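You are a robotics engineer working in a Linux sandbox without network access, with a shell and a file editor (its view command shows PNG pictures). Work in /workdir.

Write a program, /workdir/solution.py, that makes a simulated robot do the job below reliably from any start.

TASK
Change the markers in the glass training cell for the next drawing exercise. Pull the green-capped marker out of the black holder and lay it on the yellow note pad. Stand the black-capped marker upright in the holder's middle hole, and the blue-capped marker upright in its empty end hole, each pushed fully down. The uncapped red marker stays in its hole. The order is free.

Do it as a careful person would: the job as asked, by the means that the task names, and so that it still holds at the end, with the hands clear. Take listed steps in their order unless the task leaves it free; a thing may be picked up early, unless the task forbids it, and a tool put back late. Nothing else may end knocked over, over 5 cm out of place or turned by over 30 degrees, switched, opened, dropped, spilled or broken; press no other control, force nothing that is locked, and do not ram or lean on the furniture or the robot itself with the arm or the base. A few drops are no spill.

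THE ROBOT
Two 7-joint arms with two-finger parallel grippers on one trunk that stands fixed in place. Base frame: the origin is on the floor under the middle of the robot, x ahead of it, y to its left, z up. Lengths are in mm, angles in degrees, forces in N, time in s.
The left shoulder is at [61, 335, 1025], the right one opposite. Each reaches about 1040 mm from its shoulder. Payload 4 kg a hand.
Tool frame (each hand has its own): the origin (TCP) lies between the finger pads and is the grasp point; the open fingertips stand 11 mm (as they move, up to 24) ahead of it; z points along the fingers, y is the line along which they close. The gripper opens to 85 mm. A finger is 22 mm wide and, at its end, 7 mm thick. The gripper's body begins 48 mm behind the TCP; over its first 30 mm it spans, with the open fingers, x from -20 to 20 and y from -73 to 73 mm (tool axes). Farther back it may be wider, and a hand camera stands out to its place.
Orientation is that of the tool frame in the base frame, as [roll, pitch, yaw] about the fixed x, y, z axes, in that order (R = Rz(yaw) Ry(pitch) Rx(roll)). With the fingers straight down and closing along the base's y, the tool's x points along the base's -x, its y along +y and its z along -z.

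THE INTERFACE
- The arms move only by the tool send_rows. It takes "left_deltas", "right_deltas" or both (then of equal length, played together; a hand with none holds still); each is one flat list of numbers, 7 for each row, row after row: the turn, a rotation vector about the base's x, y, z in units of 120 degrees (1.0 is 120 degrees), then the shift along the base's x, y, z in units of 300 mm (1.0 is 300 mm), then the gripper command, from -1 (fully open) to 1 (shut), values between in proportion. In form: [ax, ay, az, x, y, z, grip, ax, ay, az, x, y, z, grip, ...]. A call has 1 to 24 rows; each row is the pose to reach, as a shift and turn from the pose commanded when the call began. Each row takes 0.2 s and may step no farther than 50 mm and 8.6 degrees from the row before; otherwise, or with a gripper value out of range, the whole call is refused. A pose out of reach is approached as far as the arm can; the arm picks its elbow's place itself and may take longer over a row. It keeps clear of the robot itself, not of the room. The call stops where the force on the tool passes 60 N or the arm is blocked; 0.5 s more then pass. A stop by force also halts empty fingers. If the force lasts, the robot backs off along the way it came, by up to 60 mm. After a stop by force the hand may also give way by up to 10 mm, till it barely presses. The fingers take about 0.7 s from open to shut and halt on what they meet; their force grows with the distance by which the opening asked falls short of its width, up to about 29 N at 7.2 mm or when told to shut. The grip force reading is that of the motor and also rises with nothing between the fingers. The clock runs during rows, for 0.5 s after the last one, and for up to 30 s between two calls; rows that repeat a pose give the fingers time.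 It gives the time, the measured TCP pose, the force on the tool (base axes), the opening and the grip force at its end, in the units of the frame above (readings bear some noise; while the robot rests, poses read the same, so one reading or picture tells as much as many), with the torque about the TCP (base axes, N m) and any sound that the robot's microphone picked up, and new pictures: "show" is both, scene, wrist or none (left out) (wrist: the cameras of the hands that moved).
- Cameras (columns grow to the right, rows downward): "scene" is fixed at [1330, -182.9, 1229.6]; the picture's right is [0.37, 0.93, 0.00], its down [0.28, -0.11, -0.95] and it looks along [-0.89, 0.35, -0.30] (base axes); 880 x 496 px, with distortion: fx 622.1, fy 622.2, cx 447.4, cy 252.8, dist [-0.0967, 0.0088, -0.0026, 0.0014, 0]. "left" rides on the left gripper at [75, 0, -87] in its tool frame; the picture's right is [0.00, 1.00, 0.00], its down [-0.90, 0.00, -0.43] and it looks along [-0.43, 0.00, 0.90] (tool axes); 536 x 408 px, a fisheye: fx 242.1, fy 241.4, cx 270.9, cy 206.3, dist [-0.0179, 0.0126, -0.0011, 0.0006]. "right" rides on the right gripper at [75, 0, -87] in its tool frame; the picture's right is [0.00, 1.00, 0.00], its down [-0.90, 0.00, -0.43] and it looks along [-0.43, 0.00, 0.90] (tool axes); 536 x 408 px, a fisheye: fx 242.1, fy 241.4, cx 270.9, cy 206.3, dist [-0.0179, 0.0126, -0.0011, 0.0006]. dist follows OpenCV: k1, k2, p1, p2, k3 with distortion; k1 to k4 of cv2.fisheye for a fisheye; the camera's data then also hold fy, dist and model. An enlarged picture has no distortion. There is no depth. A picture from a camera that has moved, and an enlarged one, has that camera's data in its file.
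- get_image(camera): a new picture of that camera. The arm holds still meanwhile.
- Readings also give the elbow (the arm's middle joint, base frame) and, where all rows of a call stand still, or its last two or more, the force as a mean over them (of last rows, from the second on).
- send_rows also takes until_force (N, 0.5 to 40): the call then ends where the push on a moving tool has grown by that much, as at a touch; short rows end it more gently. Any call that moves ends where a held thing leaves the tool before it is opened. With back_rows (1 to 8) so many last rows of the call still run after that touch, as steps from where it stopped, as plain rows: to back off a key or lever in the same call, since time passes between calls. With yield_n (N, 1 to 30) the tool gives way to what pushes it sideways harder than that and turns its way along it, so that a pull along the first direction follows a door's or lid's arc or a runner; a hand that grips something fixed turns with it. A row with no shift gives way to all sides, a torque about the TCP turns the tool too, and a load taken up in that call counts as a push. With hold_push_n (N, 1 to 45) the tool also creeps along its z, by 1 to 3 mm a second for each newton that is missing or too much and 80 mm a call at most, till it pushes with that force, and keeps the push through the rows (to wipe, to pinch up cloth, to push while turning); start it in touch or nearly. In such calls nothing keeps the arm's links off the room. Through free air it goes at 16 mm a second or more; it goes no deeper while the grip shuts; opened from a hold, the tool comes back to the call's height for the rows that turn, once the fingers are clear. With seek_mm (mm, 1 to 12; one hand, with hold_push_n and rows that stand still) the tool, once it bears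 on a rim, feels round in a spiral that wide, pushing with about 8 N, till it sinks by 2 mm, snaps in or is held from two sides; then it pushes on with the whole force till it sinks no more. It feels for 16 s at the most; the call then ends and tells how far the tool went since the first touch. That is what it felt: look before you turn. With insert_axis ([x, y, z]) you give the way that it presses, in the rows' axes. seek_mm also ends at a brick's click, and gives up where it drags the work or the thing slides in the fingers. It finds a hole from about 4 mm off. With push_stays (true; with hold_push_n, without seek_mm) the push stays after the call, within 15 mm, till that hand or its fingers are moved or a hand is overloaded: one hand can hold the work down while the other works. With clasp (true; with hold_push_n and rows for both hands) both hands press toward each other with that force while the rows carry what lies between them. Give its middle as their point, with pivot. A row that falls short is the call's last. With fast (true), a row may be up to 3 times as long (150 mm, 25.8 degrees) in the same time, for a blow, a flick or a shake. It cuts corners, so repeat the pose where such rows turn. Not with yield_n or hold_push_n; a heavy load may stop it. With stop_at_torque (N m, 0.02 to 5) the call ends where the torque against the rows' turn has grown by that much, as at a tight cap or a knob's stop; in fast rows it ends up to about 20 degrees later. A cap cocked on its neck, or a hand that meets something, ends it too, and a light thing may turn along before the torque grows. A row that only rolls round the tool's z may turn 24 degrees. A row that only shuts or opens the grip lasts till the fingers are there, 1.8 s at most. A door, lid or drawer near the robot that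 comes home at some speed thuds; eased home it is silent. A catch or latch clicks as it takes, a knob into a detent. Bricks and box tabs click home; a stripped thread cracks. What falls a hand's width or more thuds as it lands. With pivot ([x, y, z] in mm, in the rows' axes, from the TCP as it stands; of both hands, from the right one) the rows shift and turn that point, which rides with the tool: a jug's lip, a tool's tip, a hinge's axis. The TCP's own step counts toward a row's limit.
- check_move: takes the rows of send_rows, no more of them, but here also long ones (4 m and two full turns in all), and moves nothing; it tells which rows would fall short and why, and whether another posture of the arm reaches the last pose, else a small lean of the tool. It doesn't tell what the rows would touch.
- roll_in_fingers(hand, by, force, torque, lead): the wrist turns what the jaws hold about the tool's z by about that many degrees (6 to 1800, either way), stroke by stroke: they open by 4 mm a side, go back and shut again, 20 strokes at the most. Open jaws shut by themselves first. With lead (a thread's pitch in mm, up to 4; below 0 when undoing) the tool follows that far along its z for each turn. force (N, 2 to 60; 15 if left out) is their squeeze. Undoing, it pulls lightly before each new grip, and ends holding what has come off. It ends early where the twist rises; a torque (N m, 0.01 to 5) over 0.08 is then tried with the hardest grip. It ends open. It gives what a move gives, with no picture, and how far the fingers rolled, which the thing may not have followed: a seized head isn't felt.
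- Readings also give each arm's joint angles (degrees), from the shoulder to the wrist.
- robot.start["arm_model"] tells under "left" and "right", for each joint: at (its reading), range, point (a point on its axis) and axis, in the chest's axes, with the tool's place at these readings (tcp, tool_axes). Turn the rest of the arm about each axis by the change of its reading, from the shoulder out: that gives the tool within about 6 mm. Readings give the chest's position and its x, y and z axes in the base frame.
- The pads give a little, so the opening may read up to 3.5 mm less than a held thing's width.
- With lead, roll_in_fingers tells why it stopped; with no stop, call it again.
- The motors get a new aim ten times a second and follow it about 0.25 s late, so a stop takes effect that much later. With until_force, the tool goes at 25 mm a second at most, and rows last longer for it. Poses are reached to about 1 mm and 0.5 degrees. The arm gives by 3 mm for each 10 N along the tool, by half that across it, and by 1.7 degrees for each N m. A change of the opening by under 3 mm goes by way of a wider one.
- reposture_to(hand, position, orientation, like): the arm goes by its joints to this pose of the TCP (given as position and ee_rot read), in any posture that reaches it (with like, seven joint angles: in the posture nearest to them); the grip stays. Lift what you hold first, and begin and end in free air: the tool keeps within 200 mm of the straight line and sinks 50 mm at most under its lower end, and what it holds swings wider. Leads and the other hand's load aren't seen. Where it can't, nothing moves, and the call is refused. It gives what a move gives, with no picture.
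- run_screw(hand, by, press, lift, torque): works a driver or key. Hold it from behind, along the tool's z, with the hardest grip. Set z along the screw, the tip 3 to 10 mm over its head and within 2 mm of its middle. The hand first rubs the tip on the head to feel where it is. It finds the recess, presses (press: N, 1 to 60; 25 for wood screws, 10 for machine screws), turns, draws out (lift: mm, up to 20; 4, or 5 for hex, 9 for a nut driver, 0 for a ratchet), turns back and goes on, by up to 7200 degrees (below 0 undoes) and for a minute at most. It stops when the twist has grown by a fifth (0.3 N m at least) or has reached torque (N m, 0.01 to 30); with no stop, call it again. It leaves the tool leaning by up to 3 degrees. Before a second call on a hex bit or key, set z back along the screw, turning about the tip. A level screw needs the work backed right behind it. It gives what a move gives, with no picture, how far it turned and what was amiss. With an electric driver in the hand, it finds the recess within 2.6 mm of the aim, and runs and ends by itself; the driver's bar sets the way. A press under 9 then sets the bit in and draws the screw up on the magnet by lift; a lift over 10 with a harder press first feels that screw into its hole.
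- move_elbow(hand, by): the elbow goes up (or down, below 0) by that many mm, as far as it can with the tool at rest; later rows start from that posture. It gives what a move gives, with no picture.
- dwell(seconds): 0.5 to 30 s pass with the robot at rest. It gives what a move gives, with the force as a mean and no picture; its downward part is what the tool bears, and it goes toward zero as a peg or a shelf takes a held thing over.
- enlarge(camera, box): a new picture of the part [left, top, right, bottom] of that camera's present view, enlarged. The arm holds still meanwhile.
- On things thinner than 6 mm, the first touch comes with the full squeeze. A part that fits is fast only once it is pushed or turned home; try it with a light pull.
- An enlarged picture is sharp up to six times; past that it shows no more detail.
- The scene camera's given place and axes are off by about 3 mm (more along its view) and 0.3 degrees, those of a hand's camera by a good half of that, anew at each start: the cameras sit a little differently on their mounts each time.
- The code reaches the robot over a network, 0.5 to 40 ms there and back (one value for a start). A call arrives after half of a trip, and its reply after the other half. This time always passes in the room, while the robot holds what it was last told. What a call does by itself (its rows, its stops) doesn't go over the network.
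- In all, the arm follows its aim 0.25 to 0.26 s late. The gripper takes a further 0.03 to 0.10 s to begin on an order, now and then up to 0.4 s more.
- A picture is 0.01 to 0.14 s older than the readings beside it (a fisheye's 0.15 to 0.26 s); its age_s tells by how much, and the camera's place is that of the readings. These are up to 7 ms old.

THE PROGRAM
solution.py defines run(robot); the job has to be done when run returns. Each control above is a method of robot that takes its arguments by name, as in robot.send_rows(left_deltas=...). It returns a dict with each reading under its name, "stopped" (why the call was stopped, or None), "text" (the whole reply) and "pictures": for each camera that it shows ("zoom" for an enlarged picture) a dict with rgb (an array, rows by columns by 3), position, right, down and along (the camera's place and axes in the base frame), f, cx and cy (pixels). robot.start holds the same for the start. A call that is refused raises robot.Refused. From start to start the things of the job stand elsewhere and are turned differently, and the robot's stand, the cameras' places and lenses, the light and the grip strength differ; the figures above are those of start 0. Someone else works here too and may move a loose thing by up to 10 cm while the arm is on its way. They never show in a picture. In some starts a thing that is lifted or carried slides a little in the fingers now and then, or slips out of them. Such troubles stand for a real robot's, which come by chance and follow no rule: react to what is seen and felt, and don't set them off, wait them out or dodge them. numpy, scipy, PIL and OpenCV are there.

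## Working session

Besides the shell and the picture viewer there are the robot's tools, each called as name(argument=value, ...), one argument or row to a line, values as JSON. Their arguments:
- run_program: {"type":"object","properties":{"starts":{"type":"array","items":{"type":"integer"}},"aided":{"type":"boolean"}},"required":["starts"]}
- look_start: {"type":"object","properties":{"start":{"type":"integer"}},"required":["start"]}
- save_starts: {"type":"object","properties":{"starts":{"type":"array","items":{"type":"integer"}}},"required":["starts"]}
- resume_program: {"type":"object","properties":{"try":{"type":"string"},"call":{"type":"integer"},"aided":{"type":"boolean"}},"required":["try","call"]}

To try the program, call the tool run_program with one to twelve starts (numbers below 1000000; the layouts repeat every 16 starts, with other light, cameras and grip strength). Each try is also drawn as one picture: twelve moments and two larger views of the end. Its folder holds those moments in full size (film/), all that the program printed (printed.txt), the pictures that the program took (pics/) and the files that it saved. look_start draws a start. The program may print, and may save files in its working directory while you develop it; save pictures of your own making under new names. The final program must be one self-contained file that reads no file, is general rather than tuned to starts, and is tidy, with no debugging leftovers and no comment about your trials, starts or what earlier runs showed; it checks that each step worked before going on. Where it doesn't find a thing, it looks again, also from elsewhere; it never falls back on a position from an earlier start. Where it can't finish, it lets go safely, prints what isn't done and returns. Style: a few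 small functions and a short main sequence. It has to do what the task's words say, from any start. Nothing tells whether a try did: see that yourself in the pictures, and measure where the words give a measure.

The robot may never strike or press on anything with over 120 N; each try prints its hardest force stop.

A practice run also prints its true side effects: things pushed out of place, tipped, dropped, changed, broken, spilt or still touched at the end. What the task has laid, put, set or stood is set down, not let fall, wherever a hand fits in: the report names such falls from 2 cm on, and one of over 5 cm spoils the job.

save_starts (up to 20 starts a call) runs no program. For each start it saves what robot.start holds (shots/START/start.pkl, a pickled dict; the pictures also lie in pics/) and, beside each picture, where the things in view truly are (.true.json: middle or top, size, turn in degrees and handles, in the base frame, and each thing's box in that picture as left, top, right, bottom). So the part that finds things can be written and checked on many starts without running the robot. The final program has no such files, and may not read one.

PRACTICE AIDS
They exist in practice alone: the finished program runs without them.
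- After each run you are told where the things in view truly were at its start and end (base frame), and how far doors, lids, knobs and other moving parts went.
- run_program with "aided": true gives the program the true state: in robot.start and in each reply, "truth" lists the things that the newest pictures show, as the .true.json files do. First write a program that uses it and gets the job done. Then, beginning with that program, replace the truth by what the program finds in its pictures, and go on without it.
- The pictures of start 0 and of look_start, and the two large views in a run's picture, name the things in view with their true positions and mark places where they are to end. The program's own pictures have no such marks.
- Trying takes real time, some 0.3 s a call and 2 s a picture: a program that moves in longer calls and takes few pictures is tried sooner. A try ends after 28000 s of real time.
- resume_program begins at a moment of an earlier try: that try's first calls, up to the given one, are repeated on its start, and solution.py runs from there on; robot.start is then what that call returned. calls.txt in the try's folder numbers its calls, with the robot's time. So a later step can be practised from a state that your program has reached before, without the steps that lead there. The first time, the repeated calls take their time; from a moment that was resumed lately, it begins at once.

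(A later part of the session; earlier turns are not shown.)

View /workdir/pics/m0.png

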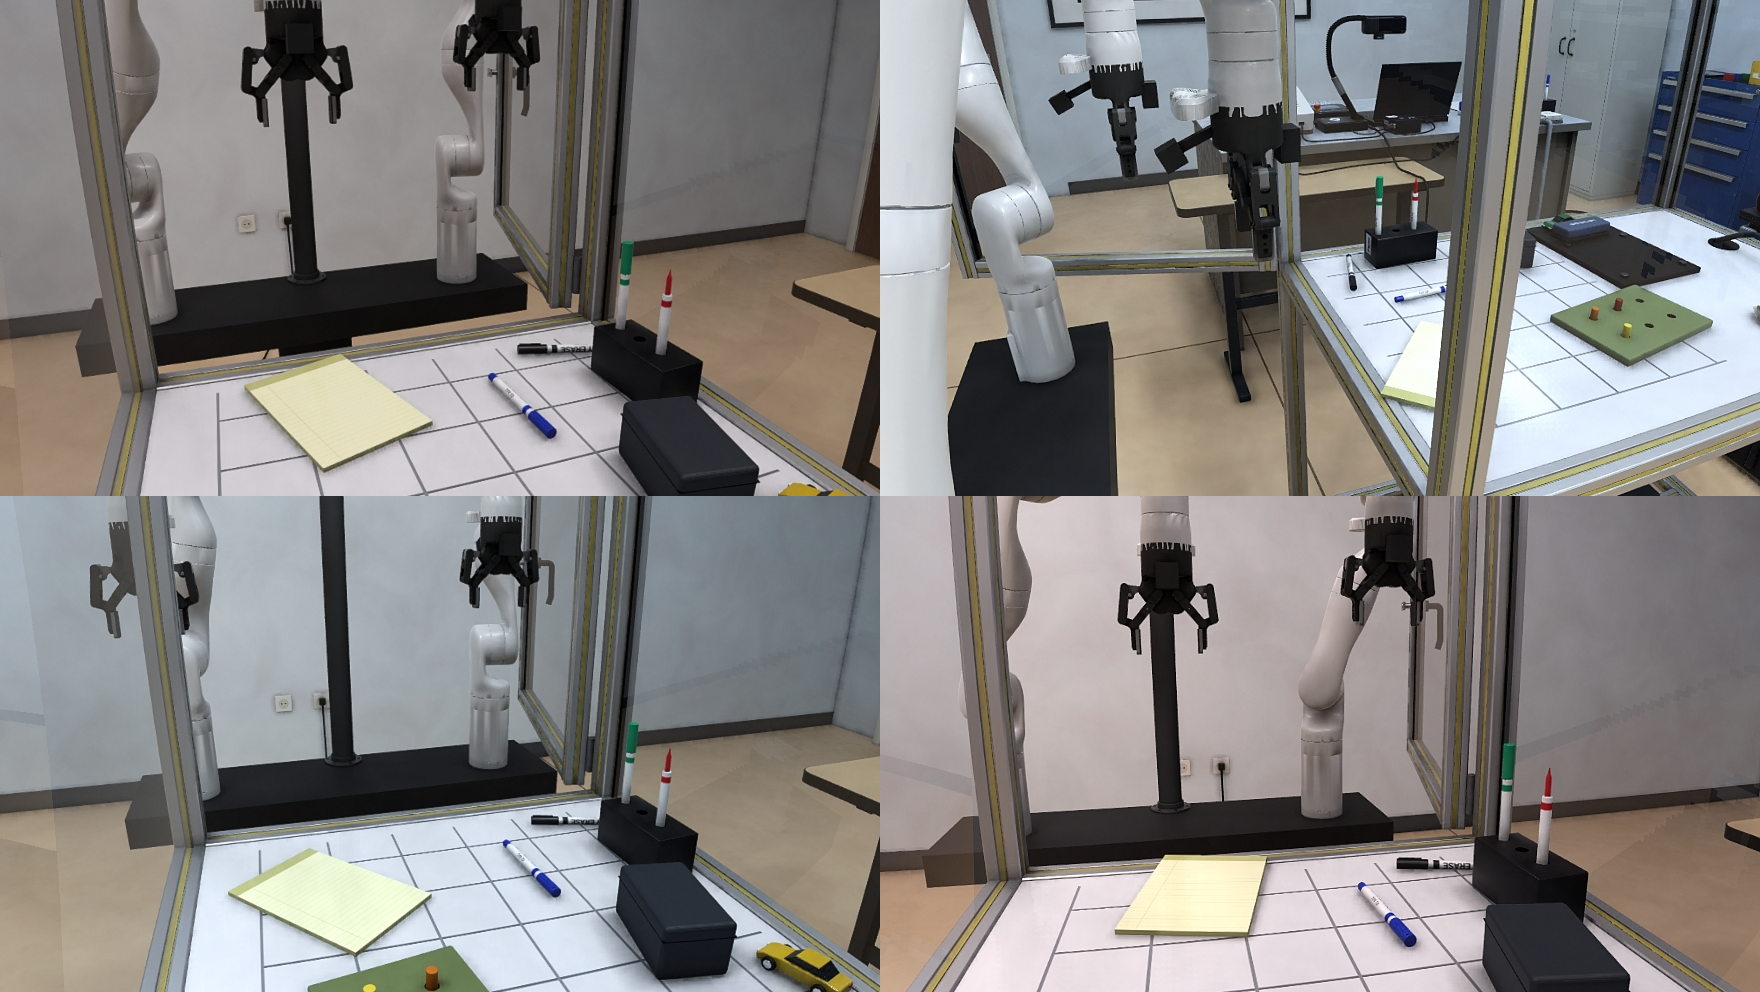

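View /workdir/pics/m1.png

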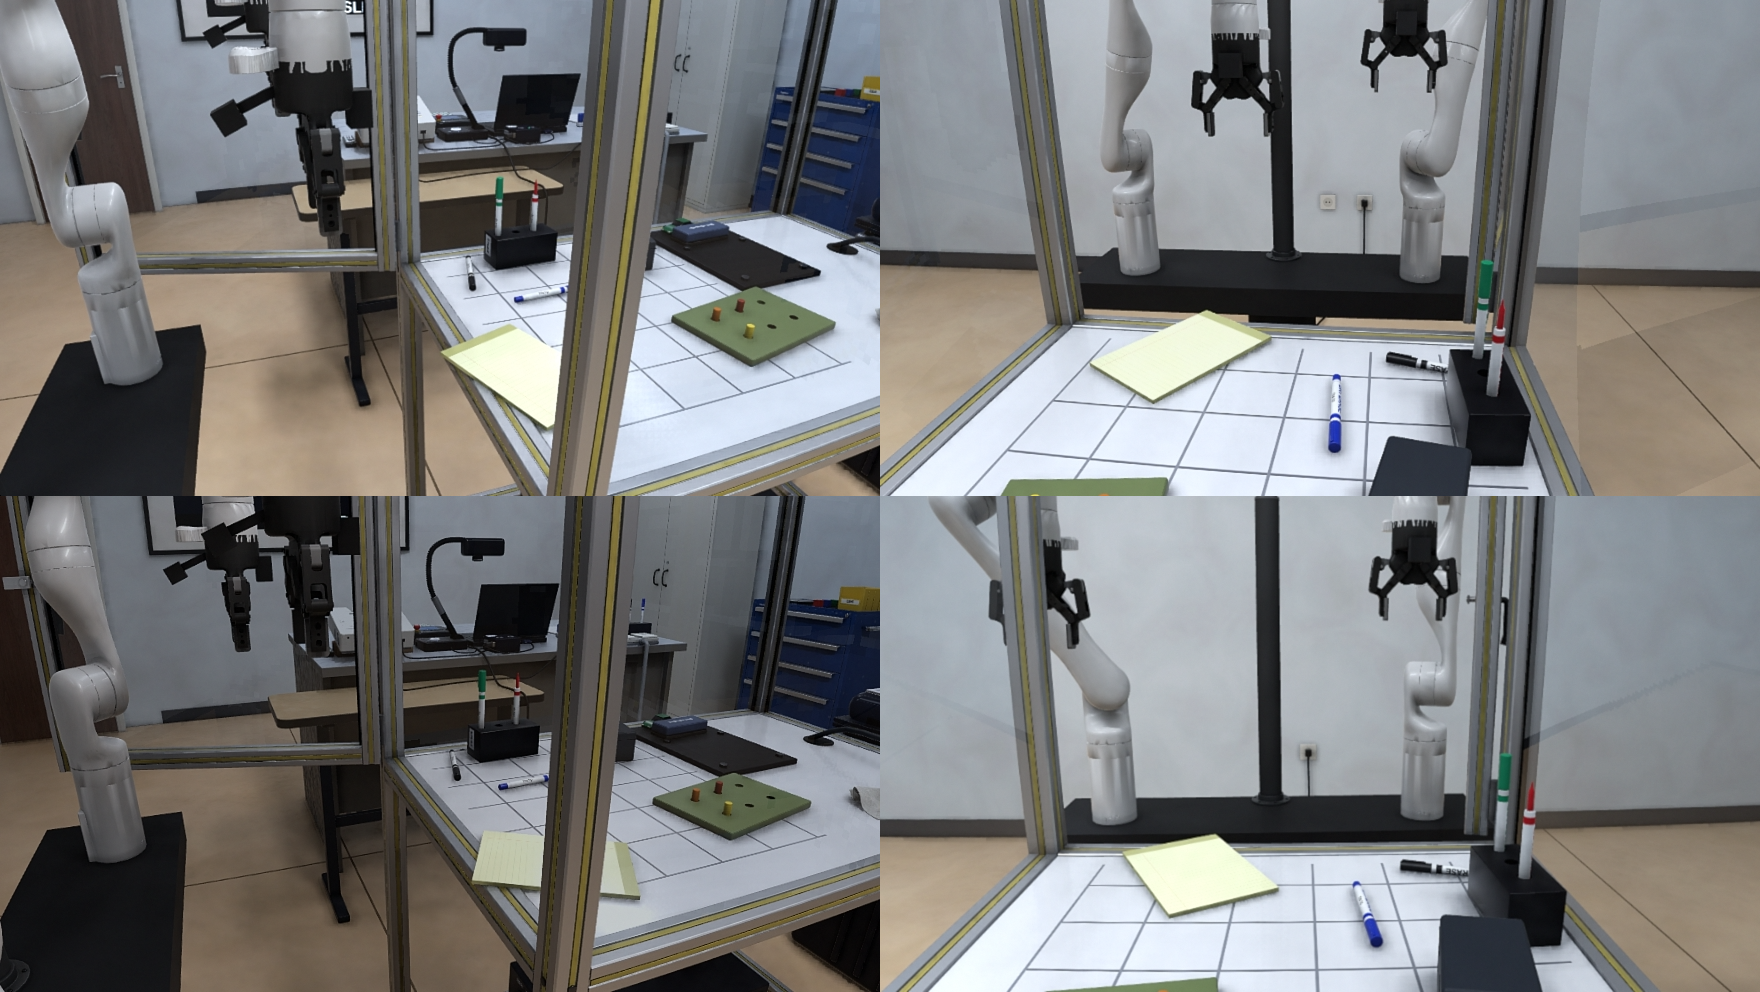

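View /workdir/pics/m2.png

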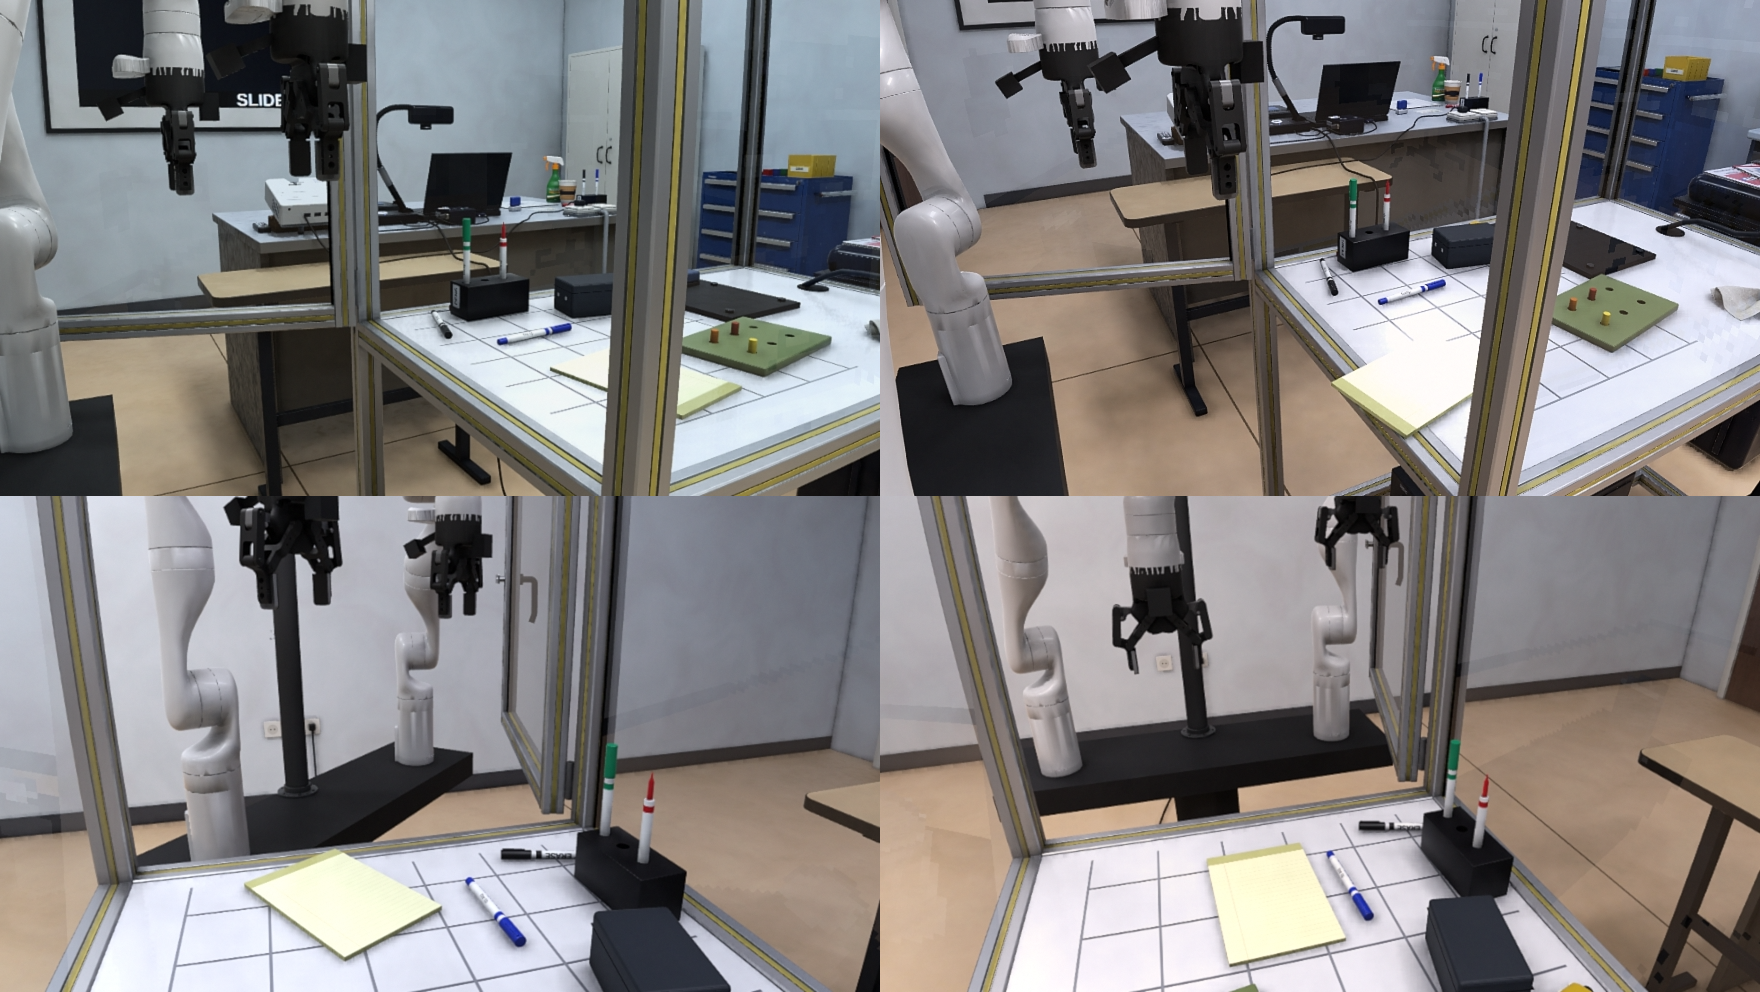

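View /workdir/pics/m3.png

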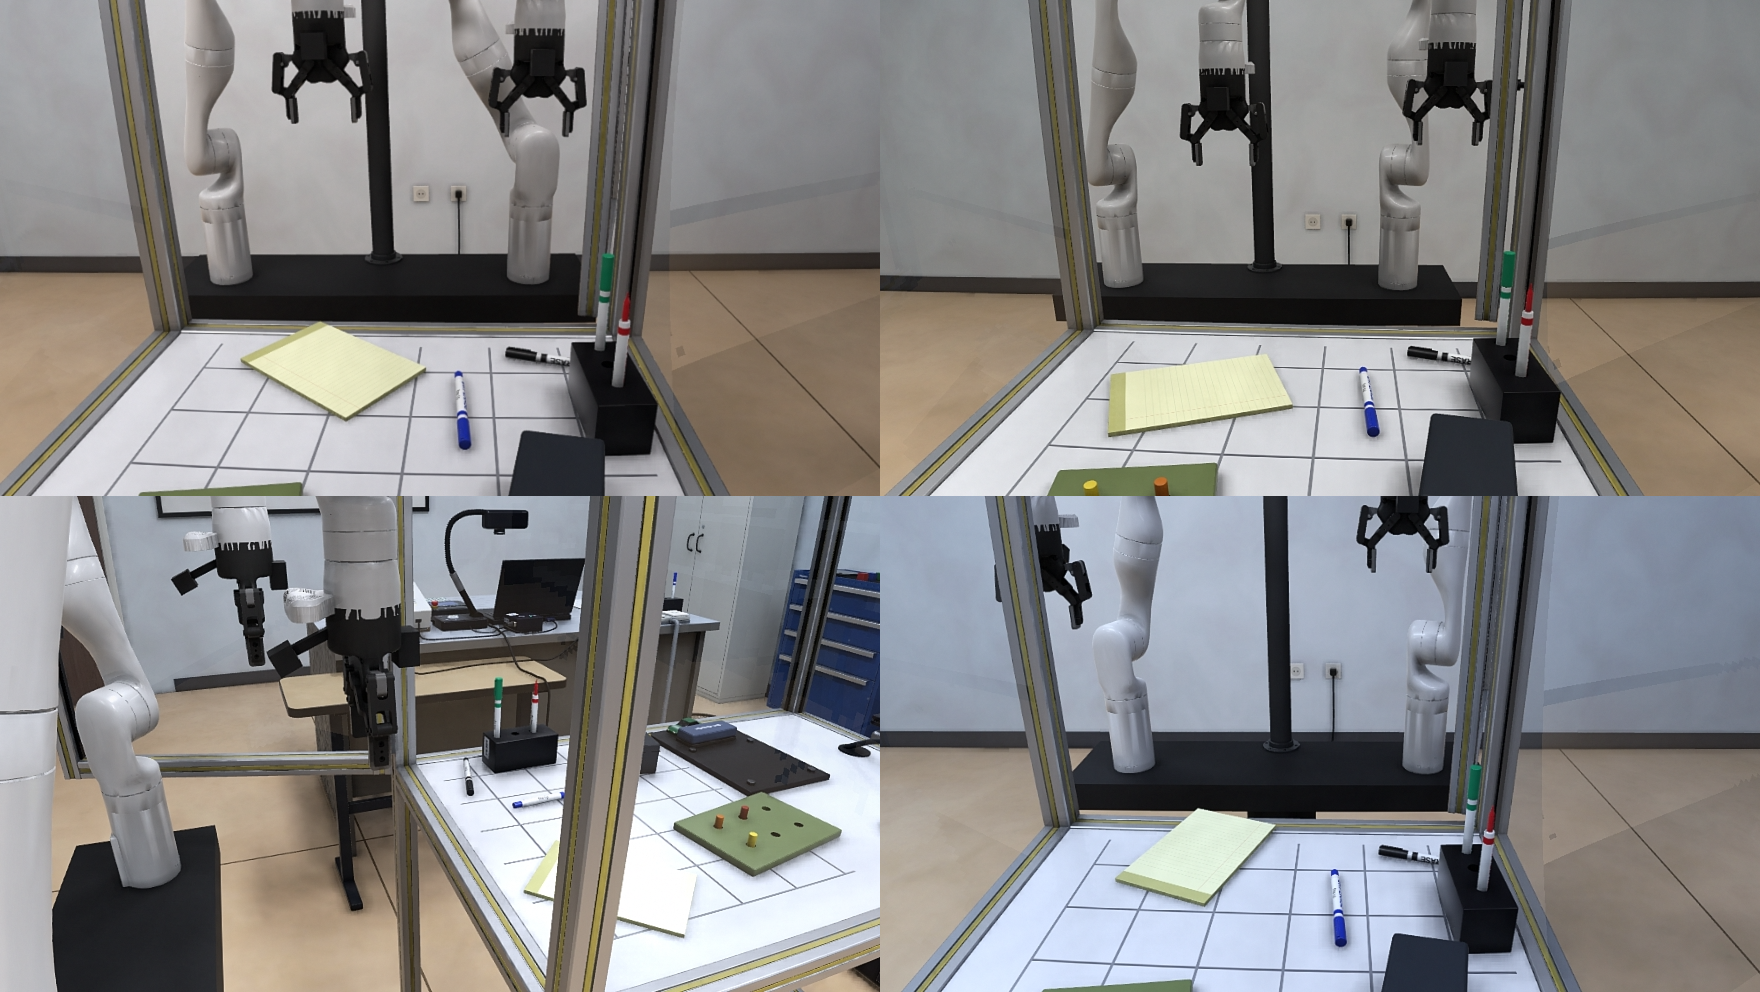

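```bash
cd /workdir; python3 -c "
import pickle,numpy as np
from PIL import Image
rows=[]
for s in (0,2,10):
    d=pickle.load(open(f'shots/{s}/start.pkl','rb'))['pictures']
    rows.append(np.vstack([d['left']['rgb'],d['right']['rgb']]))
Image.fromarray(np.hstack(rows)).save('pics/w.png')
for s in range(16):
    d=pickle.load(open(f'shots/{s}/start.pkl','rb'))
    print(s,d['left_joint angles'],d['right_joint angles'],[(round(p['f']),round(p['cx']),round(p['cy'])) for p in d['pictures'].values()])
"
```

```text
0 [12.0, 0.0, 2.6, 79.9, -0.1, 99.9, 170.7] [26.9, 24.4, -13.2, 55.6, 5.5, 100.5, 142.0] [(622, 447, 253), (242, 271, 206), (242, 271, 206)]
1 [47.4, -18.6, 21.4, 110.4, 6.7, 87.0, 152.6] [47.7, 19.0, 3.7, 77.6, -1.2, 83.4, 135.9] [(567, 447, 253), (242, 271, 206), (242, 271, 206)]
2 [8.9, -11.7, -7.2, 98.9, -1.5, 92.7, 164.0] [-106.0, -10.7, -88.1, 89.8, -10.7, 90.5, -162.2] [(615, 447, 253), (242, 271, 206), (242, 271, 206)]
3 [112.4, -20.0, 90.7, 80.4, 20.3, 98.7, 161.6] [48.1, 21.3, 1.3, 66.0, -0.5, 92.6, 133.1] [(614, 447, 253), (242, 271, 206), (242, 271, 206)]
4 [-96.6, -18.7, -73.3, 82.8, -18.4, 102.1, -159.7] [44.6, 17.3, 0.9, 74.7, -0.3, 88.0, 136.3] [(549, 447, 253), (242, 271, 206), (242, 271, 206)]
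5 [55.3, -14.9, 25.3, 93.9, 6.4, 99.6, 150.4] [46.8, 18.9, 2.1, 71.6, -0.7, 89.5, 135.2] [(590, 447, 253), (242, 271, 206), (242, 271, 206)]
6 [46.2, -6.6, 19.0, 100.1, 2.1, 86.1, 152.6] [37.8, 10.7, -0.7, 75.3, 0.1, 94.1, 141.5] [(578, 447, 253), (242, 271, 206), (242, 271, 206)]
7 [19.7, -10.7, 0.3, 93.4, 0.1, 97.3, 160.6] [110.1, -34.5, 65.7, 92.8, 31.8, 101.1, 137.9] [(635, 447, 253), (242, 271, 206), (242, 271, 206)]
8 [24.7, -11.3, 4.4, 107.0, 0.9, 84.3, 159.5] [43.1, 16.5, -0.1, 72.1, 0.0, 91.4, 136.7] [(635, 447, 253), (242, 271, 206), (242, 271, 206)]
9 [33.8, -11.4, 10.7, 100.7, 2.1, 90.6, 156.8] [39.1, 11.8, 0.2, 70.4, 0.0, 97.8, 141.0] [(572, 447, 253), (242, 271, 206), (242, 271, 206)]
10 [52.6, 26.9, 2.8, 51.8, -1.3, 101.4, 129.7] [-21.5, -1.7, -3.1, 82.8, -0.1, 98.9, -161.6] [(605, 447, 253), (242, 271, 206), (242, 271, 206)]
11 [10.7, 0.7, 1.1, 76.7, 0.0, 102.6, 170.4] [23.3, 23.5, -16.3, 72.0, 6.5, 85.3, 141.1] [(555, 447, 253), (242, 271, 206), (242, 271, 206)]
12 [-102.1, -30.3, -66.3, 96.4, -27.7, 96.0, -144.1] [43.1, 16.8, -0.5, 70.7, 0.1, 92.6, 136.4] [(608, 447, 253), (242, 271, 206), (242, 271, 206)]
13 [24.1, 3.8, 33.0, 90.3, -2.1, 86.5, -171.0] [46.8, 19.5, 1.8, 76.9, -0.6, 83.6, 135.0] [(585, 447, 253), (242, 271, 206), (242, 271, 206)]
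14 [33.3, -12.7, 11.0, 103.2, 2.4, 89.3, 157.4] [45.8, 17.9, 2.2, 79.1, -0.7, 83.0, 136.4] [(594, 447, 253), (242, 271, 206), (242, 271, 206)]
15 [23.2, -6.8, 0.7, 83.5, 0.1, 103.3, 157.6] [-107.4, -17.0, -81.0, 89.8, -16.8, 92.7, -154.0] [(608, 447, 253), (242, 271, 206), (242, 271, 206)]
```

View /workdir/pics/w.png

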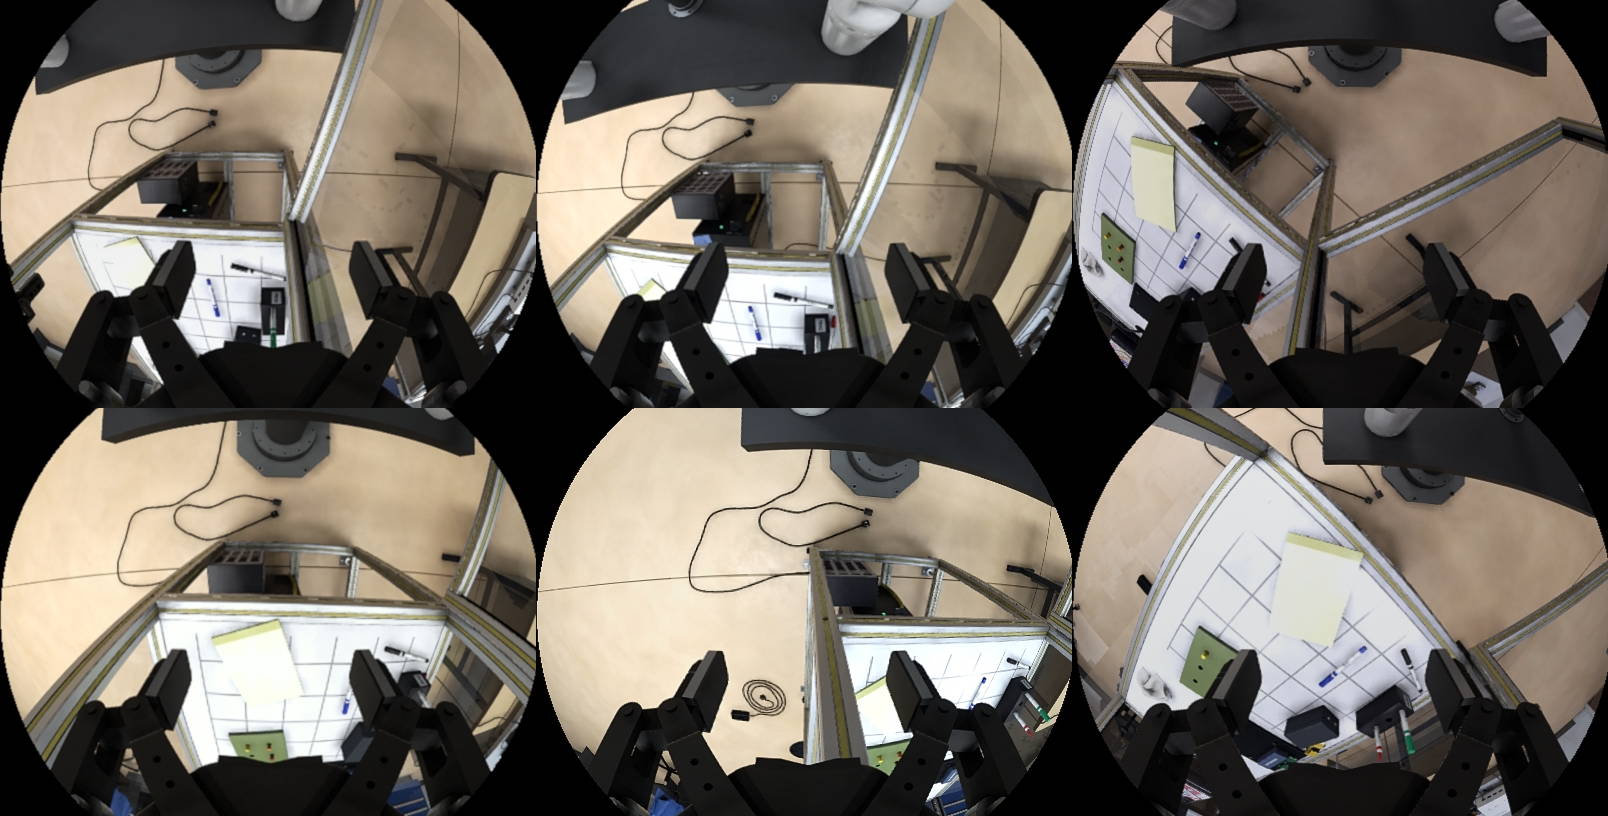

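```bash
cd /workdir; cat > lib.py <<'E'
import numpy as np, cv2, pickle
from scipy.spatial.transform import Rotation as Rot
def pose(r,h): return np.array(r[h+'_position']), Rot.from_euler('xyz',r[h+'_ee_rot'],degrees=True).as_matrix()
def project(c,P):
    P=np.asarray(P,float); d=P-c['position']
    x,y,z=d@np.array(c['right']),d@np.array(c['down']),d@np.array(c['along'])
    k=c.get('dist'); m=c.get('model')
    if m=='fisheye':
        r=np.hypot(x,y)+1e-9; t=np.arctan2(r,z); s=t*(1+k[0]*t**2+k[1]*t**4+k[2]*t**6+k[3]*t**8)/r; u,v=x*s,y*s
    else:
        u,v=x/z,y/z
        if m=='radial':
            r2=u*u+v*v; s=1+k[0]*r2+k[1]*r2**2+k[4]*r2**3
            u,v=u*s+2*k[2]*u*v+k[3]*(r2+2*u*u), v*s+k[2]*(r2+2*v*v)+2*k[3]*u*v
    return np.stack([c['f']*u+c['cx'],c.get('fy',c['f'])*v+c['cy']],-1)
def ray(c,uv):
    uv=np.asarray(uv,float).reshape(-1,1,2); K=np.array([[c['f'],0,c['cx']],[0,c.get('fy',c['f']),c['cy']],[0,0,1]])
    m=c.get('model')
    if m=='fisheye':
        k=c['dist']; p=(uv[:,0]-K[:2,2])/[K[0,0],K[1,1]]; r=np.linalg.norm(p,axis=1)+1e-9; t=r.copy()
        for _ in range(8): t=r/(1+k[0]*t**2+k[1]*t**4+k[2]*t**6+k[3]*t**8)
        d=np.c_[p*(np.sin(t)/r)[:,None],np.cos(t)]
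    else:
        p=cv2.undistortPoints(uv,K,np.array(c['dist']) if m=='radial' else None)[:,0]; d=np.c_[p,np.ones(len(p))]
    d=d@np.array([c['right'],c['down'],c['along']]); return d/np.linalg.norm(d,axis=1,keepdims=True)
def onz(c,uv,z):
    d=ray(c,uv); return c['position']+d*((z-c['position'][2])/d[:,2])[:,None]
def onplane(c,uv,k,val):
    d=ray(c,uv); return c['position']+d*((val-c['position'][k])/d[:,k])[:,None]
def tri(obs):
    A=np.zeros((3,3));b=np.zeros(3)
    for c,uv in obs:
        d=ray(c,uv)[0]; M=np.eye(3)-np.outer(d,d); A+=M; b+=M@np.array(c['position'])
    return np.linalg.solve(A,b)
def load(s): return pickle.load(open(f'/workdir/shots/{s}/start.pkl','rb'))
E
cat > solution.py <<'E'
import numpy as np, pickle
from scipy.spatial.transform import Rotation as Rot
def pose(r,h): return np.array(r[h+'_position']), Rot.from_euler('xyz',r[h+'_ee_rot'],degrees=True).as_matrix()
def go(robot,r,h,p,R,g=-1):
    p0,R0=pose(r,h); w=Rot.from_matrix(R@R0.T).as_rotvec(degrees=True); d=np.array(p)-p0
    n=int(max(np.linalg.norm(w)/8,np.linalg.norm(d)/30))+1
    rows=[v for i in range(1,n+1) for v in [*(w*i/n/120),*(d*i/n/300),g]]
    r=robot.send_rows(**{h+'_deltas':[float(v) for v in rows]},show='both'); print(r['text']); return r
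def run(robot):
    out=[]
    r=robot.start
    for box in ([580,230,726,330],[570,300,716,420],[470,330,616,450],[220,0,380,140]):
        z=robot.enlarge(camera='scene',box=box); print(z['text']); out.append(z['pictures'])
        print({k:(v.shape if k=='rgb' else v) for k,v in z['pictures']['zoom'].items()})
    p,R=pose(r,'right')
    Ry=lambda a: Rot.from_euler('y',a,degrees=True).as_matrix()
    r=go(robot,r,'right',[420,-60,1150],Ry(-45)@R); out.append(r['pictures'])
    r=go(robot,r,'right',[450,-60,1200],Ry(-85)@R); out.append(r['pictures'])
    r=go(robot,r,'right',[450,-200,1300],Ry(-105)@R); out.append(r['pictures'])
    r=go(robot,r,'right',[520,-60,1150],Ry(-30)@R); out.append(r['pictures'])
    r=go(robot,r,'right',[660,50,1050],Ry(-20)@R); out.append(r['pictures'])
    z=robot.enlarge(camera='right',box=[300,100,500,300]); print(z['text']); out.append(z['pictures'])
    print({k:(v.shape if k=='rgb' else v) for k,v in z['pictures']['zoom'].items()})
    pickle.dump(out,open('out.pkl','wb'))
E
```

```text
(no output)
```

run_program(
  starts=[0],
  aided=true,
)

```text
start 0: the program ran to its end; ended at 10 s after 10 calls; force stops 0; side effects: none; picture: runs/002_start0/film.png
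truly, at the start (base frame, mm): green marker middle [739.0, 281.0, 943.0], turned 180.0 degrees; note pad middle [695.0, -80.0, 850.0], turned 108.0 degrees; black marker middle [672.0, 255.0, 851.0], turned 159.0 degrees; black marker holder second hole top [778.0, 281.0, 877.0], turned -179.0 degrees; blue marker middle [766.0, 122.0, 851.0], turned -90.0 degrees; black marker holder third hole top [739.0, 281.0, 877.0], turned -179.0 degrees; cell door middle [251.0, 401.0, 1227.0], turned to 105.0 degrees (shut 0.0, open 110.0); marker cap middle [739.0, 281.0, 999.0], turned 180.0 degrees; marker cap middle [655.0, 202.0, 852.0], turned 159.0 degrees
truly, at the end (base frame, mm): green marker middle [739.0, 281.0, 943.0], turned 180.0 degrees; note pad middle [695.0, -80.0, 850.0], turned 108.0 degrees; black marker middle [672.0, 255.0, 851.0], turned 159.0 degrees; black marker holder second hole top [778.0, 281.0, 877.0], turned -179.0 degrees; blue marker middle [766.0, 122.0, 851.0], turned -90.0 degrees; black marker holder third hole top [739.0, 281.0, 877.0], turned -179.0 degrees; cell door middle [251.0, 401.0, 1227.0], turned to 105.0 degrees (shut 0.0, open 110.0); marker cap middle [739.0, 281.0, 999.0], turned 180.0 degrees; marker cap middle [655.0, 202.0, 852.0], turned 159.0 degrees; marker cap middle [822.0, 124.0, 852.0], turned -90.0 degrees; red marker middle [816.0, 282.0, 943.0], turned 180.0 degrees; black marker holder middle [789.0, 282.0, 876.0], turned -179.0 degrees; marker cap middle [752.0, 326.0, 852.0], turned 89.0 degrees; peg middle [961.0, -65.0, 863.0], turned 180.0 degrees; practice block middle [958.0, 198.0, 876.0], turned 167.0 degrees; peg middle [1021.0, -57.0, 863.0], turned 180.0 degrees
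truly, parts that move: cell door turns from 0 (shut) to 110 (open) degrees: 105 at the start, 105 to 105 on the way, 105 at the end
_contact_force: [-0.3, -0.1, 0.4]
left_ft_torque: [0.02, -0.02, -0.02]
left_grip_width: 85.3
left_grasp_force: 0.1
left_joint angles: [12.0, 0.0, 2.6, 79.9, -0.1, 99.9, 170.7]
left_elbow: [60.6, 334.7, 1445.4]
right_position: [450.3, -200.8, 1301.4]
right_ee_rot: [0.2, 74.8, 0.1]
right_contact_force: [0.1, -0.2, -0.2]
right_ft_torque: [0.01, -0.02, -0.04]
right_grip_width: 85.2
right_grasp_force: 0.1
right_joint angles: [39.4, -8.8, -12.8, 143.0, 127.1, 75.2, 34.6]
right_elbow: [11.0, -377.1, 1439.9]
right joints allow a turn about the tool's z of: [210.0, -140.0]
chest position: [-0.1, -0.1, 1024.9]
chest axes: [[1.0, 0.0, 0.0], [0.0, 1.0, 0.0], [0.0, 0.0, 1.0]]
clock: 8.2
left_position: [366.4, 277.9, 1191.4]
left_ee_rot: [-179.9, 0.2, -180.0]
left_contact_force: [-0.1, -0.1, 0.1]
left_ft_torque: [0.02, 0.02, 0.01]
left_grip_width: 85.3
left_grasp_force: 0.0
left_joint angles: [12.0, 0.0, 2.6, 79.9, -0.1, 99.9, 170.7]
left_elbow: [60.6, 334.7, 1445.4]
right_position: [519.8, -58.2, 1148.9]
right_ee_rot: [-179.9, 29.9, 179.8]
right_contact_force: [0.5, -0.2, -0.5]
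right_ft_torque: [0.02, 0.0, 0.0]
right_grip_width: 85.2
right_grasp_force: 0.0
right_joint angles: [39.0, 13.2, -3.4, 79.9, 22.6, 65.6, 132.1]
right_elbow: [137.3, -271.3, 1437.6]
right joints allow a turn about the tool's z of: [360.0, -40.0]
chest position: [0.0, -0.1, 1024.9]
chest axes: [[1.0, 0.0, 0.0], [0.0, 1.0, 0.0], [0.0, 0.0, 1.0]]
clock: 10.2
left_position: [366.2, 277.7, 1191.4]
left_ee_rot: [-179.9, 0.2, 179.9]
left_contact_force: [-0.1, 0.1, 0.5]
left_ft_torque: [-0.02, 0.0, 0.01]
left_grip_width: 85.3
left_grasp_force: 0.0
left_joint angles: [12.0, 0.0, 2.6, 79.9, 0.0, 99.9, 170.6]
left_elbow: [60.6, 334.7, 1445.4]
right_position: [660.9, 48.3, 1051.7]
right_ee_rot: [179.7, 20.0, 179.9]
right_contact_force: [0.9, 0.8, 0.5]
right_ft_torque: [0.05, 0.07, 0.01]
right_grip_width: 85.2
right_grasp_force: 0.2
right_joint angles: [36.1, 47.5, -3.7, 36.6, 15.0, 80.1, 141.3]
right_elbow: [315.0, -153.1, 1311.2]
right joints allow a turn about the tool's z of: [330.0, -40.0]
chest position: [-0.2, -0.1, 1024.9]
chest axes: [[1.0, 0.0001, 0.0], [-0.0001, 1.0, 0.0], [0.0, 0.0, 1.0]]
1.52 times; it has an f, cx and cy of its own
{'position': array([ 559.6,   48.8, 1107.7]), 'right': array([-8.0e-04,  1.0e+00,  1.3e-03]), 'down': array([ 6.993e-01, -4.000e-04,  7.149e-01]), 'along': array([ 0.7149,  0.0015, -0.6993]), 'f': 368.1, 'cx': -44.6, 'cy': 287.1, 'age_s': 0.229, 'rgb': (536, 536, 3)}
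```

```bash
cd /workdir; ls runs/002_start0 runs/002_start0/*/; cat runs/002_start0/calls.txt; head -c 1500 runs/002_start0/printed.txt; grep -n "position': \|times" runs/002_start0/printed.txt; python3 -c "
import pickle,numpy as np
from PIL import Image
o=pickle.load(open('runs/002_start0/out.pkl','rb'))
W=Image.new('RGB',(1760,1400))
for i in range(4): W.paste(Image.fromarray(o[i]['zoom']['rgb']),(880*(i%2),700*(i//2)))
W.save('pics/a.png')
W=Image.new('RGB',(536*3,408+536))
for i in range(5): W.paste(Image.fromarray(o[4+i]['right']['rgb']),(536*(i%3),408*(i//3)))
W.paste(Image.fromarray(o[9]['zoom']['rgb']),(536*2,408))
W.save('pics/b.png')
"
```

```text
runs/002_start0:
calls.txt
film
film.png
out.pkl
pics
printed.txt
solution.py

runs/002_start0/film/:
00_0s.png
01_2s.png
02_2s.png
03_4s.png
04_4s.png
05_5s.png
06_5s.png
07_8s.png
08_8s.png
09_10s.png
10_10s.png
11_10s.png

runs/002_start0/pics/:
000_left.json
000_left.png
000_right.json
000_right.png
000_scene.json
000_scene.png
001_zoom.json
001_zoom.png
002_zoom.json
002_zoom.png
003_zoom.json
003_zoom.png
004_zoom.json
004_zoom.png
005_right.json
005_right.png
005_scene.json
005_scene.png
006_right.json
006_right.png
006_scene.json
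006_scene.png
007_right.json
007_right.png
007_scene.json
007_scene.png
008_right.json
008_right.png
008_scene.json
008_scene.png
009_right.json
009_right.png
009_scene.json
009_scene.png
010_zoom.json
010_zoom.png
1 0.1 s enlarge
2 0.1 s enlarge
3 0.2 s enlarge
4 0.2 s enlarge
5 2.0 s send_rows
6 3.5 s send_rows
7 5.5 s send_rows
8 8.2 s send_rows
9 10.2 s send_rows
10 10.2 s enlarge
4.87 times; it has an f, cx and cy of its own
{'position': array([1330. , -182.9, 1229.6]), 'right': array([0.3667, 0.9303, 0.    ]), 'down': array([ 0.2808, -0.1107, -0.9534]), 'along': array([-0.8869,  0.3496, -0.3018]), 'f': 3032.7, 'cx': -577.4, 'cy': 111.3, 'age_s': 0.08, 'rgb': (497, 880, 3)}
3.99 times; it has an f, cx and cy of its own
{'position': array([1330. , -182.9, 1229.6]), 'right': array([0.3667, 0.9303, 0.    ]), 'down': array([ 0.2808, -0.1107, -0.9534]), 'along': array([-0.8869,  0.3496, -0.3018]), 'f': 2483.3, 'cx': -355.6, 'cy': -189.5, 'age_s': 0.063, 'rgb': (497, 880, 3)}
4.02 times; it has an f, cx and cy of its own
{'position': array([1330. , -182.9, 1229.6]), 'right': array([0.3667, 0.9303, 0.    ]), 'down': array([ 0.2808, -0.1107, -0.9534]), 'along': array([-0.8869,  0.3496, -0.3018]), 'f': 2501.0, 'cx': 49.6, 'cy': -311.4, 'age_s': 0.08, 'rgb': (497, 880, 3)}
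3.39 times; it has an f, cx and cy of its own
{'position': array([1330. , -182.9, 1229.6]), 'right': array([0.3667, 0.9303, 0.    ]), 'down': array([ 0.2808, -0.1107, -0.9534]), 'along': array([-0.8869,  0.3496, -0.3018]), 'f': 2111.2, 'cx': 952.5, 'cy': 881.3, 'age_s': 0.076, 'rgb': (497, 880, 3)}
clock: 2.0
left_position: [366.3, 277.6, 1191.3]
left_ee_rot: [-179.9, 0.1, 179.9]
left_contact_force: [-1.2, -0.1, -0.3]
left_ft_torque: [0.02, -0.01, 0.03]
left_grip_width: 85.3
left_grasp_force: 0.1
left_joint angles: [12.0, 0.0, 2.6, 79.9, -0.1, 100.0, 170.7]
left_elbow: [64.9, 334.0, 1443.7]
r1:4.87 times; it has an f, cx and cy of its own
2:{'position': array([1330. , -182.9, 1229.6]), 'right': array([0.3667, 0.9303, 0.    ]), 'down': array([ 0.2808, -0.1107, -0.9534]), 'along': array([-0.8869,  0.3496, -0.3018]), 'f': 3032.7, 'cx': -577.4, 'cy': 111.3, 'age_s': 0.08, 'rgb': (497, 880, 3)}
3:3.99 times; it has an f, cx and cy of its own
4:{'position': array([1330. , -182.9, 1229.6]), 'right': array([0.3667, 0.9303, 0.    ]), 'down': array([ 0.2808, -0.1107, -0.9534]), 'along': array([-0.8869,  0.3496, -0.3018]), 'f': 2483.3, 'cx': -355.6, 'cy': -189.5, 'age_s': 0.063, 'rgb': (497, 880, 3)}
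5:4.02 times; it has an f, cx and cy of its own
6:{'position': array([1330. , -182.9, 1229.6]), 'right': array([0.3667, 0.9303, 0.    ]), 'down': array([ 0.2808, -0.1107, -0.9534]), 'along': array([-0.8869,  0.3496, -0.3018]), 'f': 2501.0, 'cx': 49.6, 'cy': -311.4, 'age_s': 0.08, 'rgb': (497, 880, 3)}
7:3.39 times; it has an f, cx and cy of its own
8:{'position': array([1330. , -182.9, 1229.6]), 'right': array([0.3667, 0.9303, 0.    ]), 'down': array([ 0.2808, -0.1107, -0.9534]), 'along': array([-0.8869,  0.3496, -0.3018]), 'f': 2111.2, 'cx': 952.5, 'cy': 881.3, 'age_s': 0.076, 'rgb': (497, 880, 3)}
109:1.52 times; it has an f, cx and cy of its own
110:{'position': array([ 559.6,   48.8, 1107.7]), 'right': array([-8.0e-04,  1.0e+00,  1.3e-03]), 'down': array([ 6.993e-01, -4.000e-04,  7.149e-01]), 'along': array([ 0.7149,  0.0015, -0.6993]), 'f': 368.1, 'cx': -44.6, 'cy': 287.1, 'age_s': 0.229, 'rgb': (536, 536, 3)}
```

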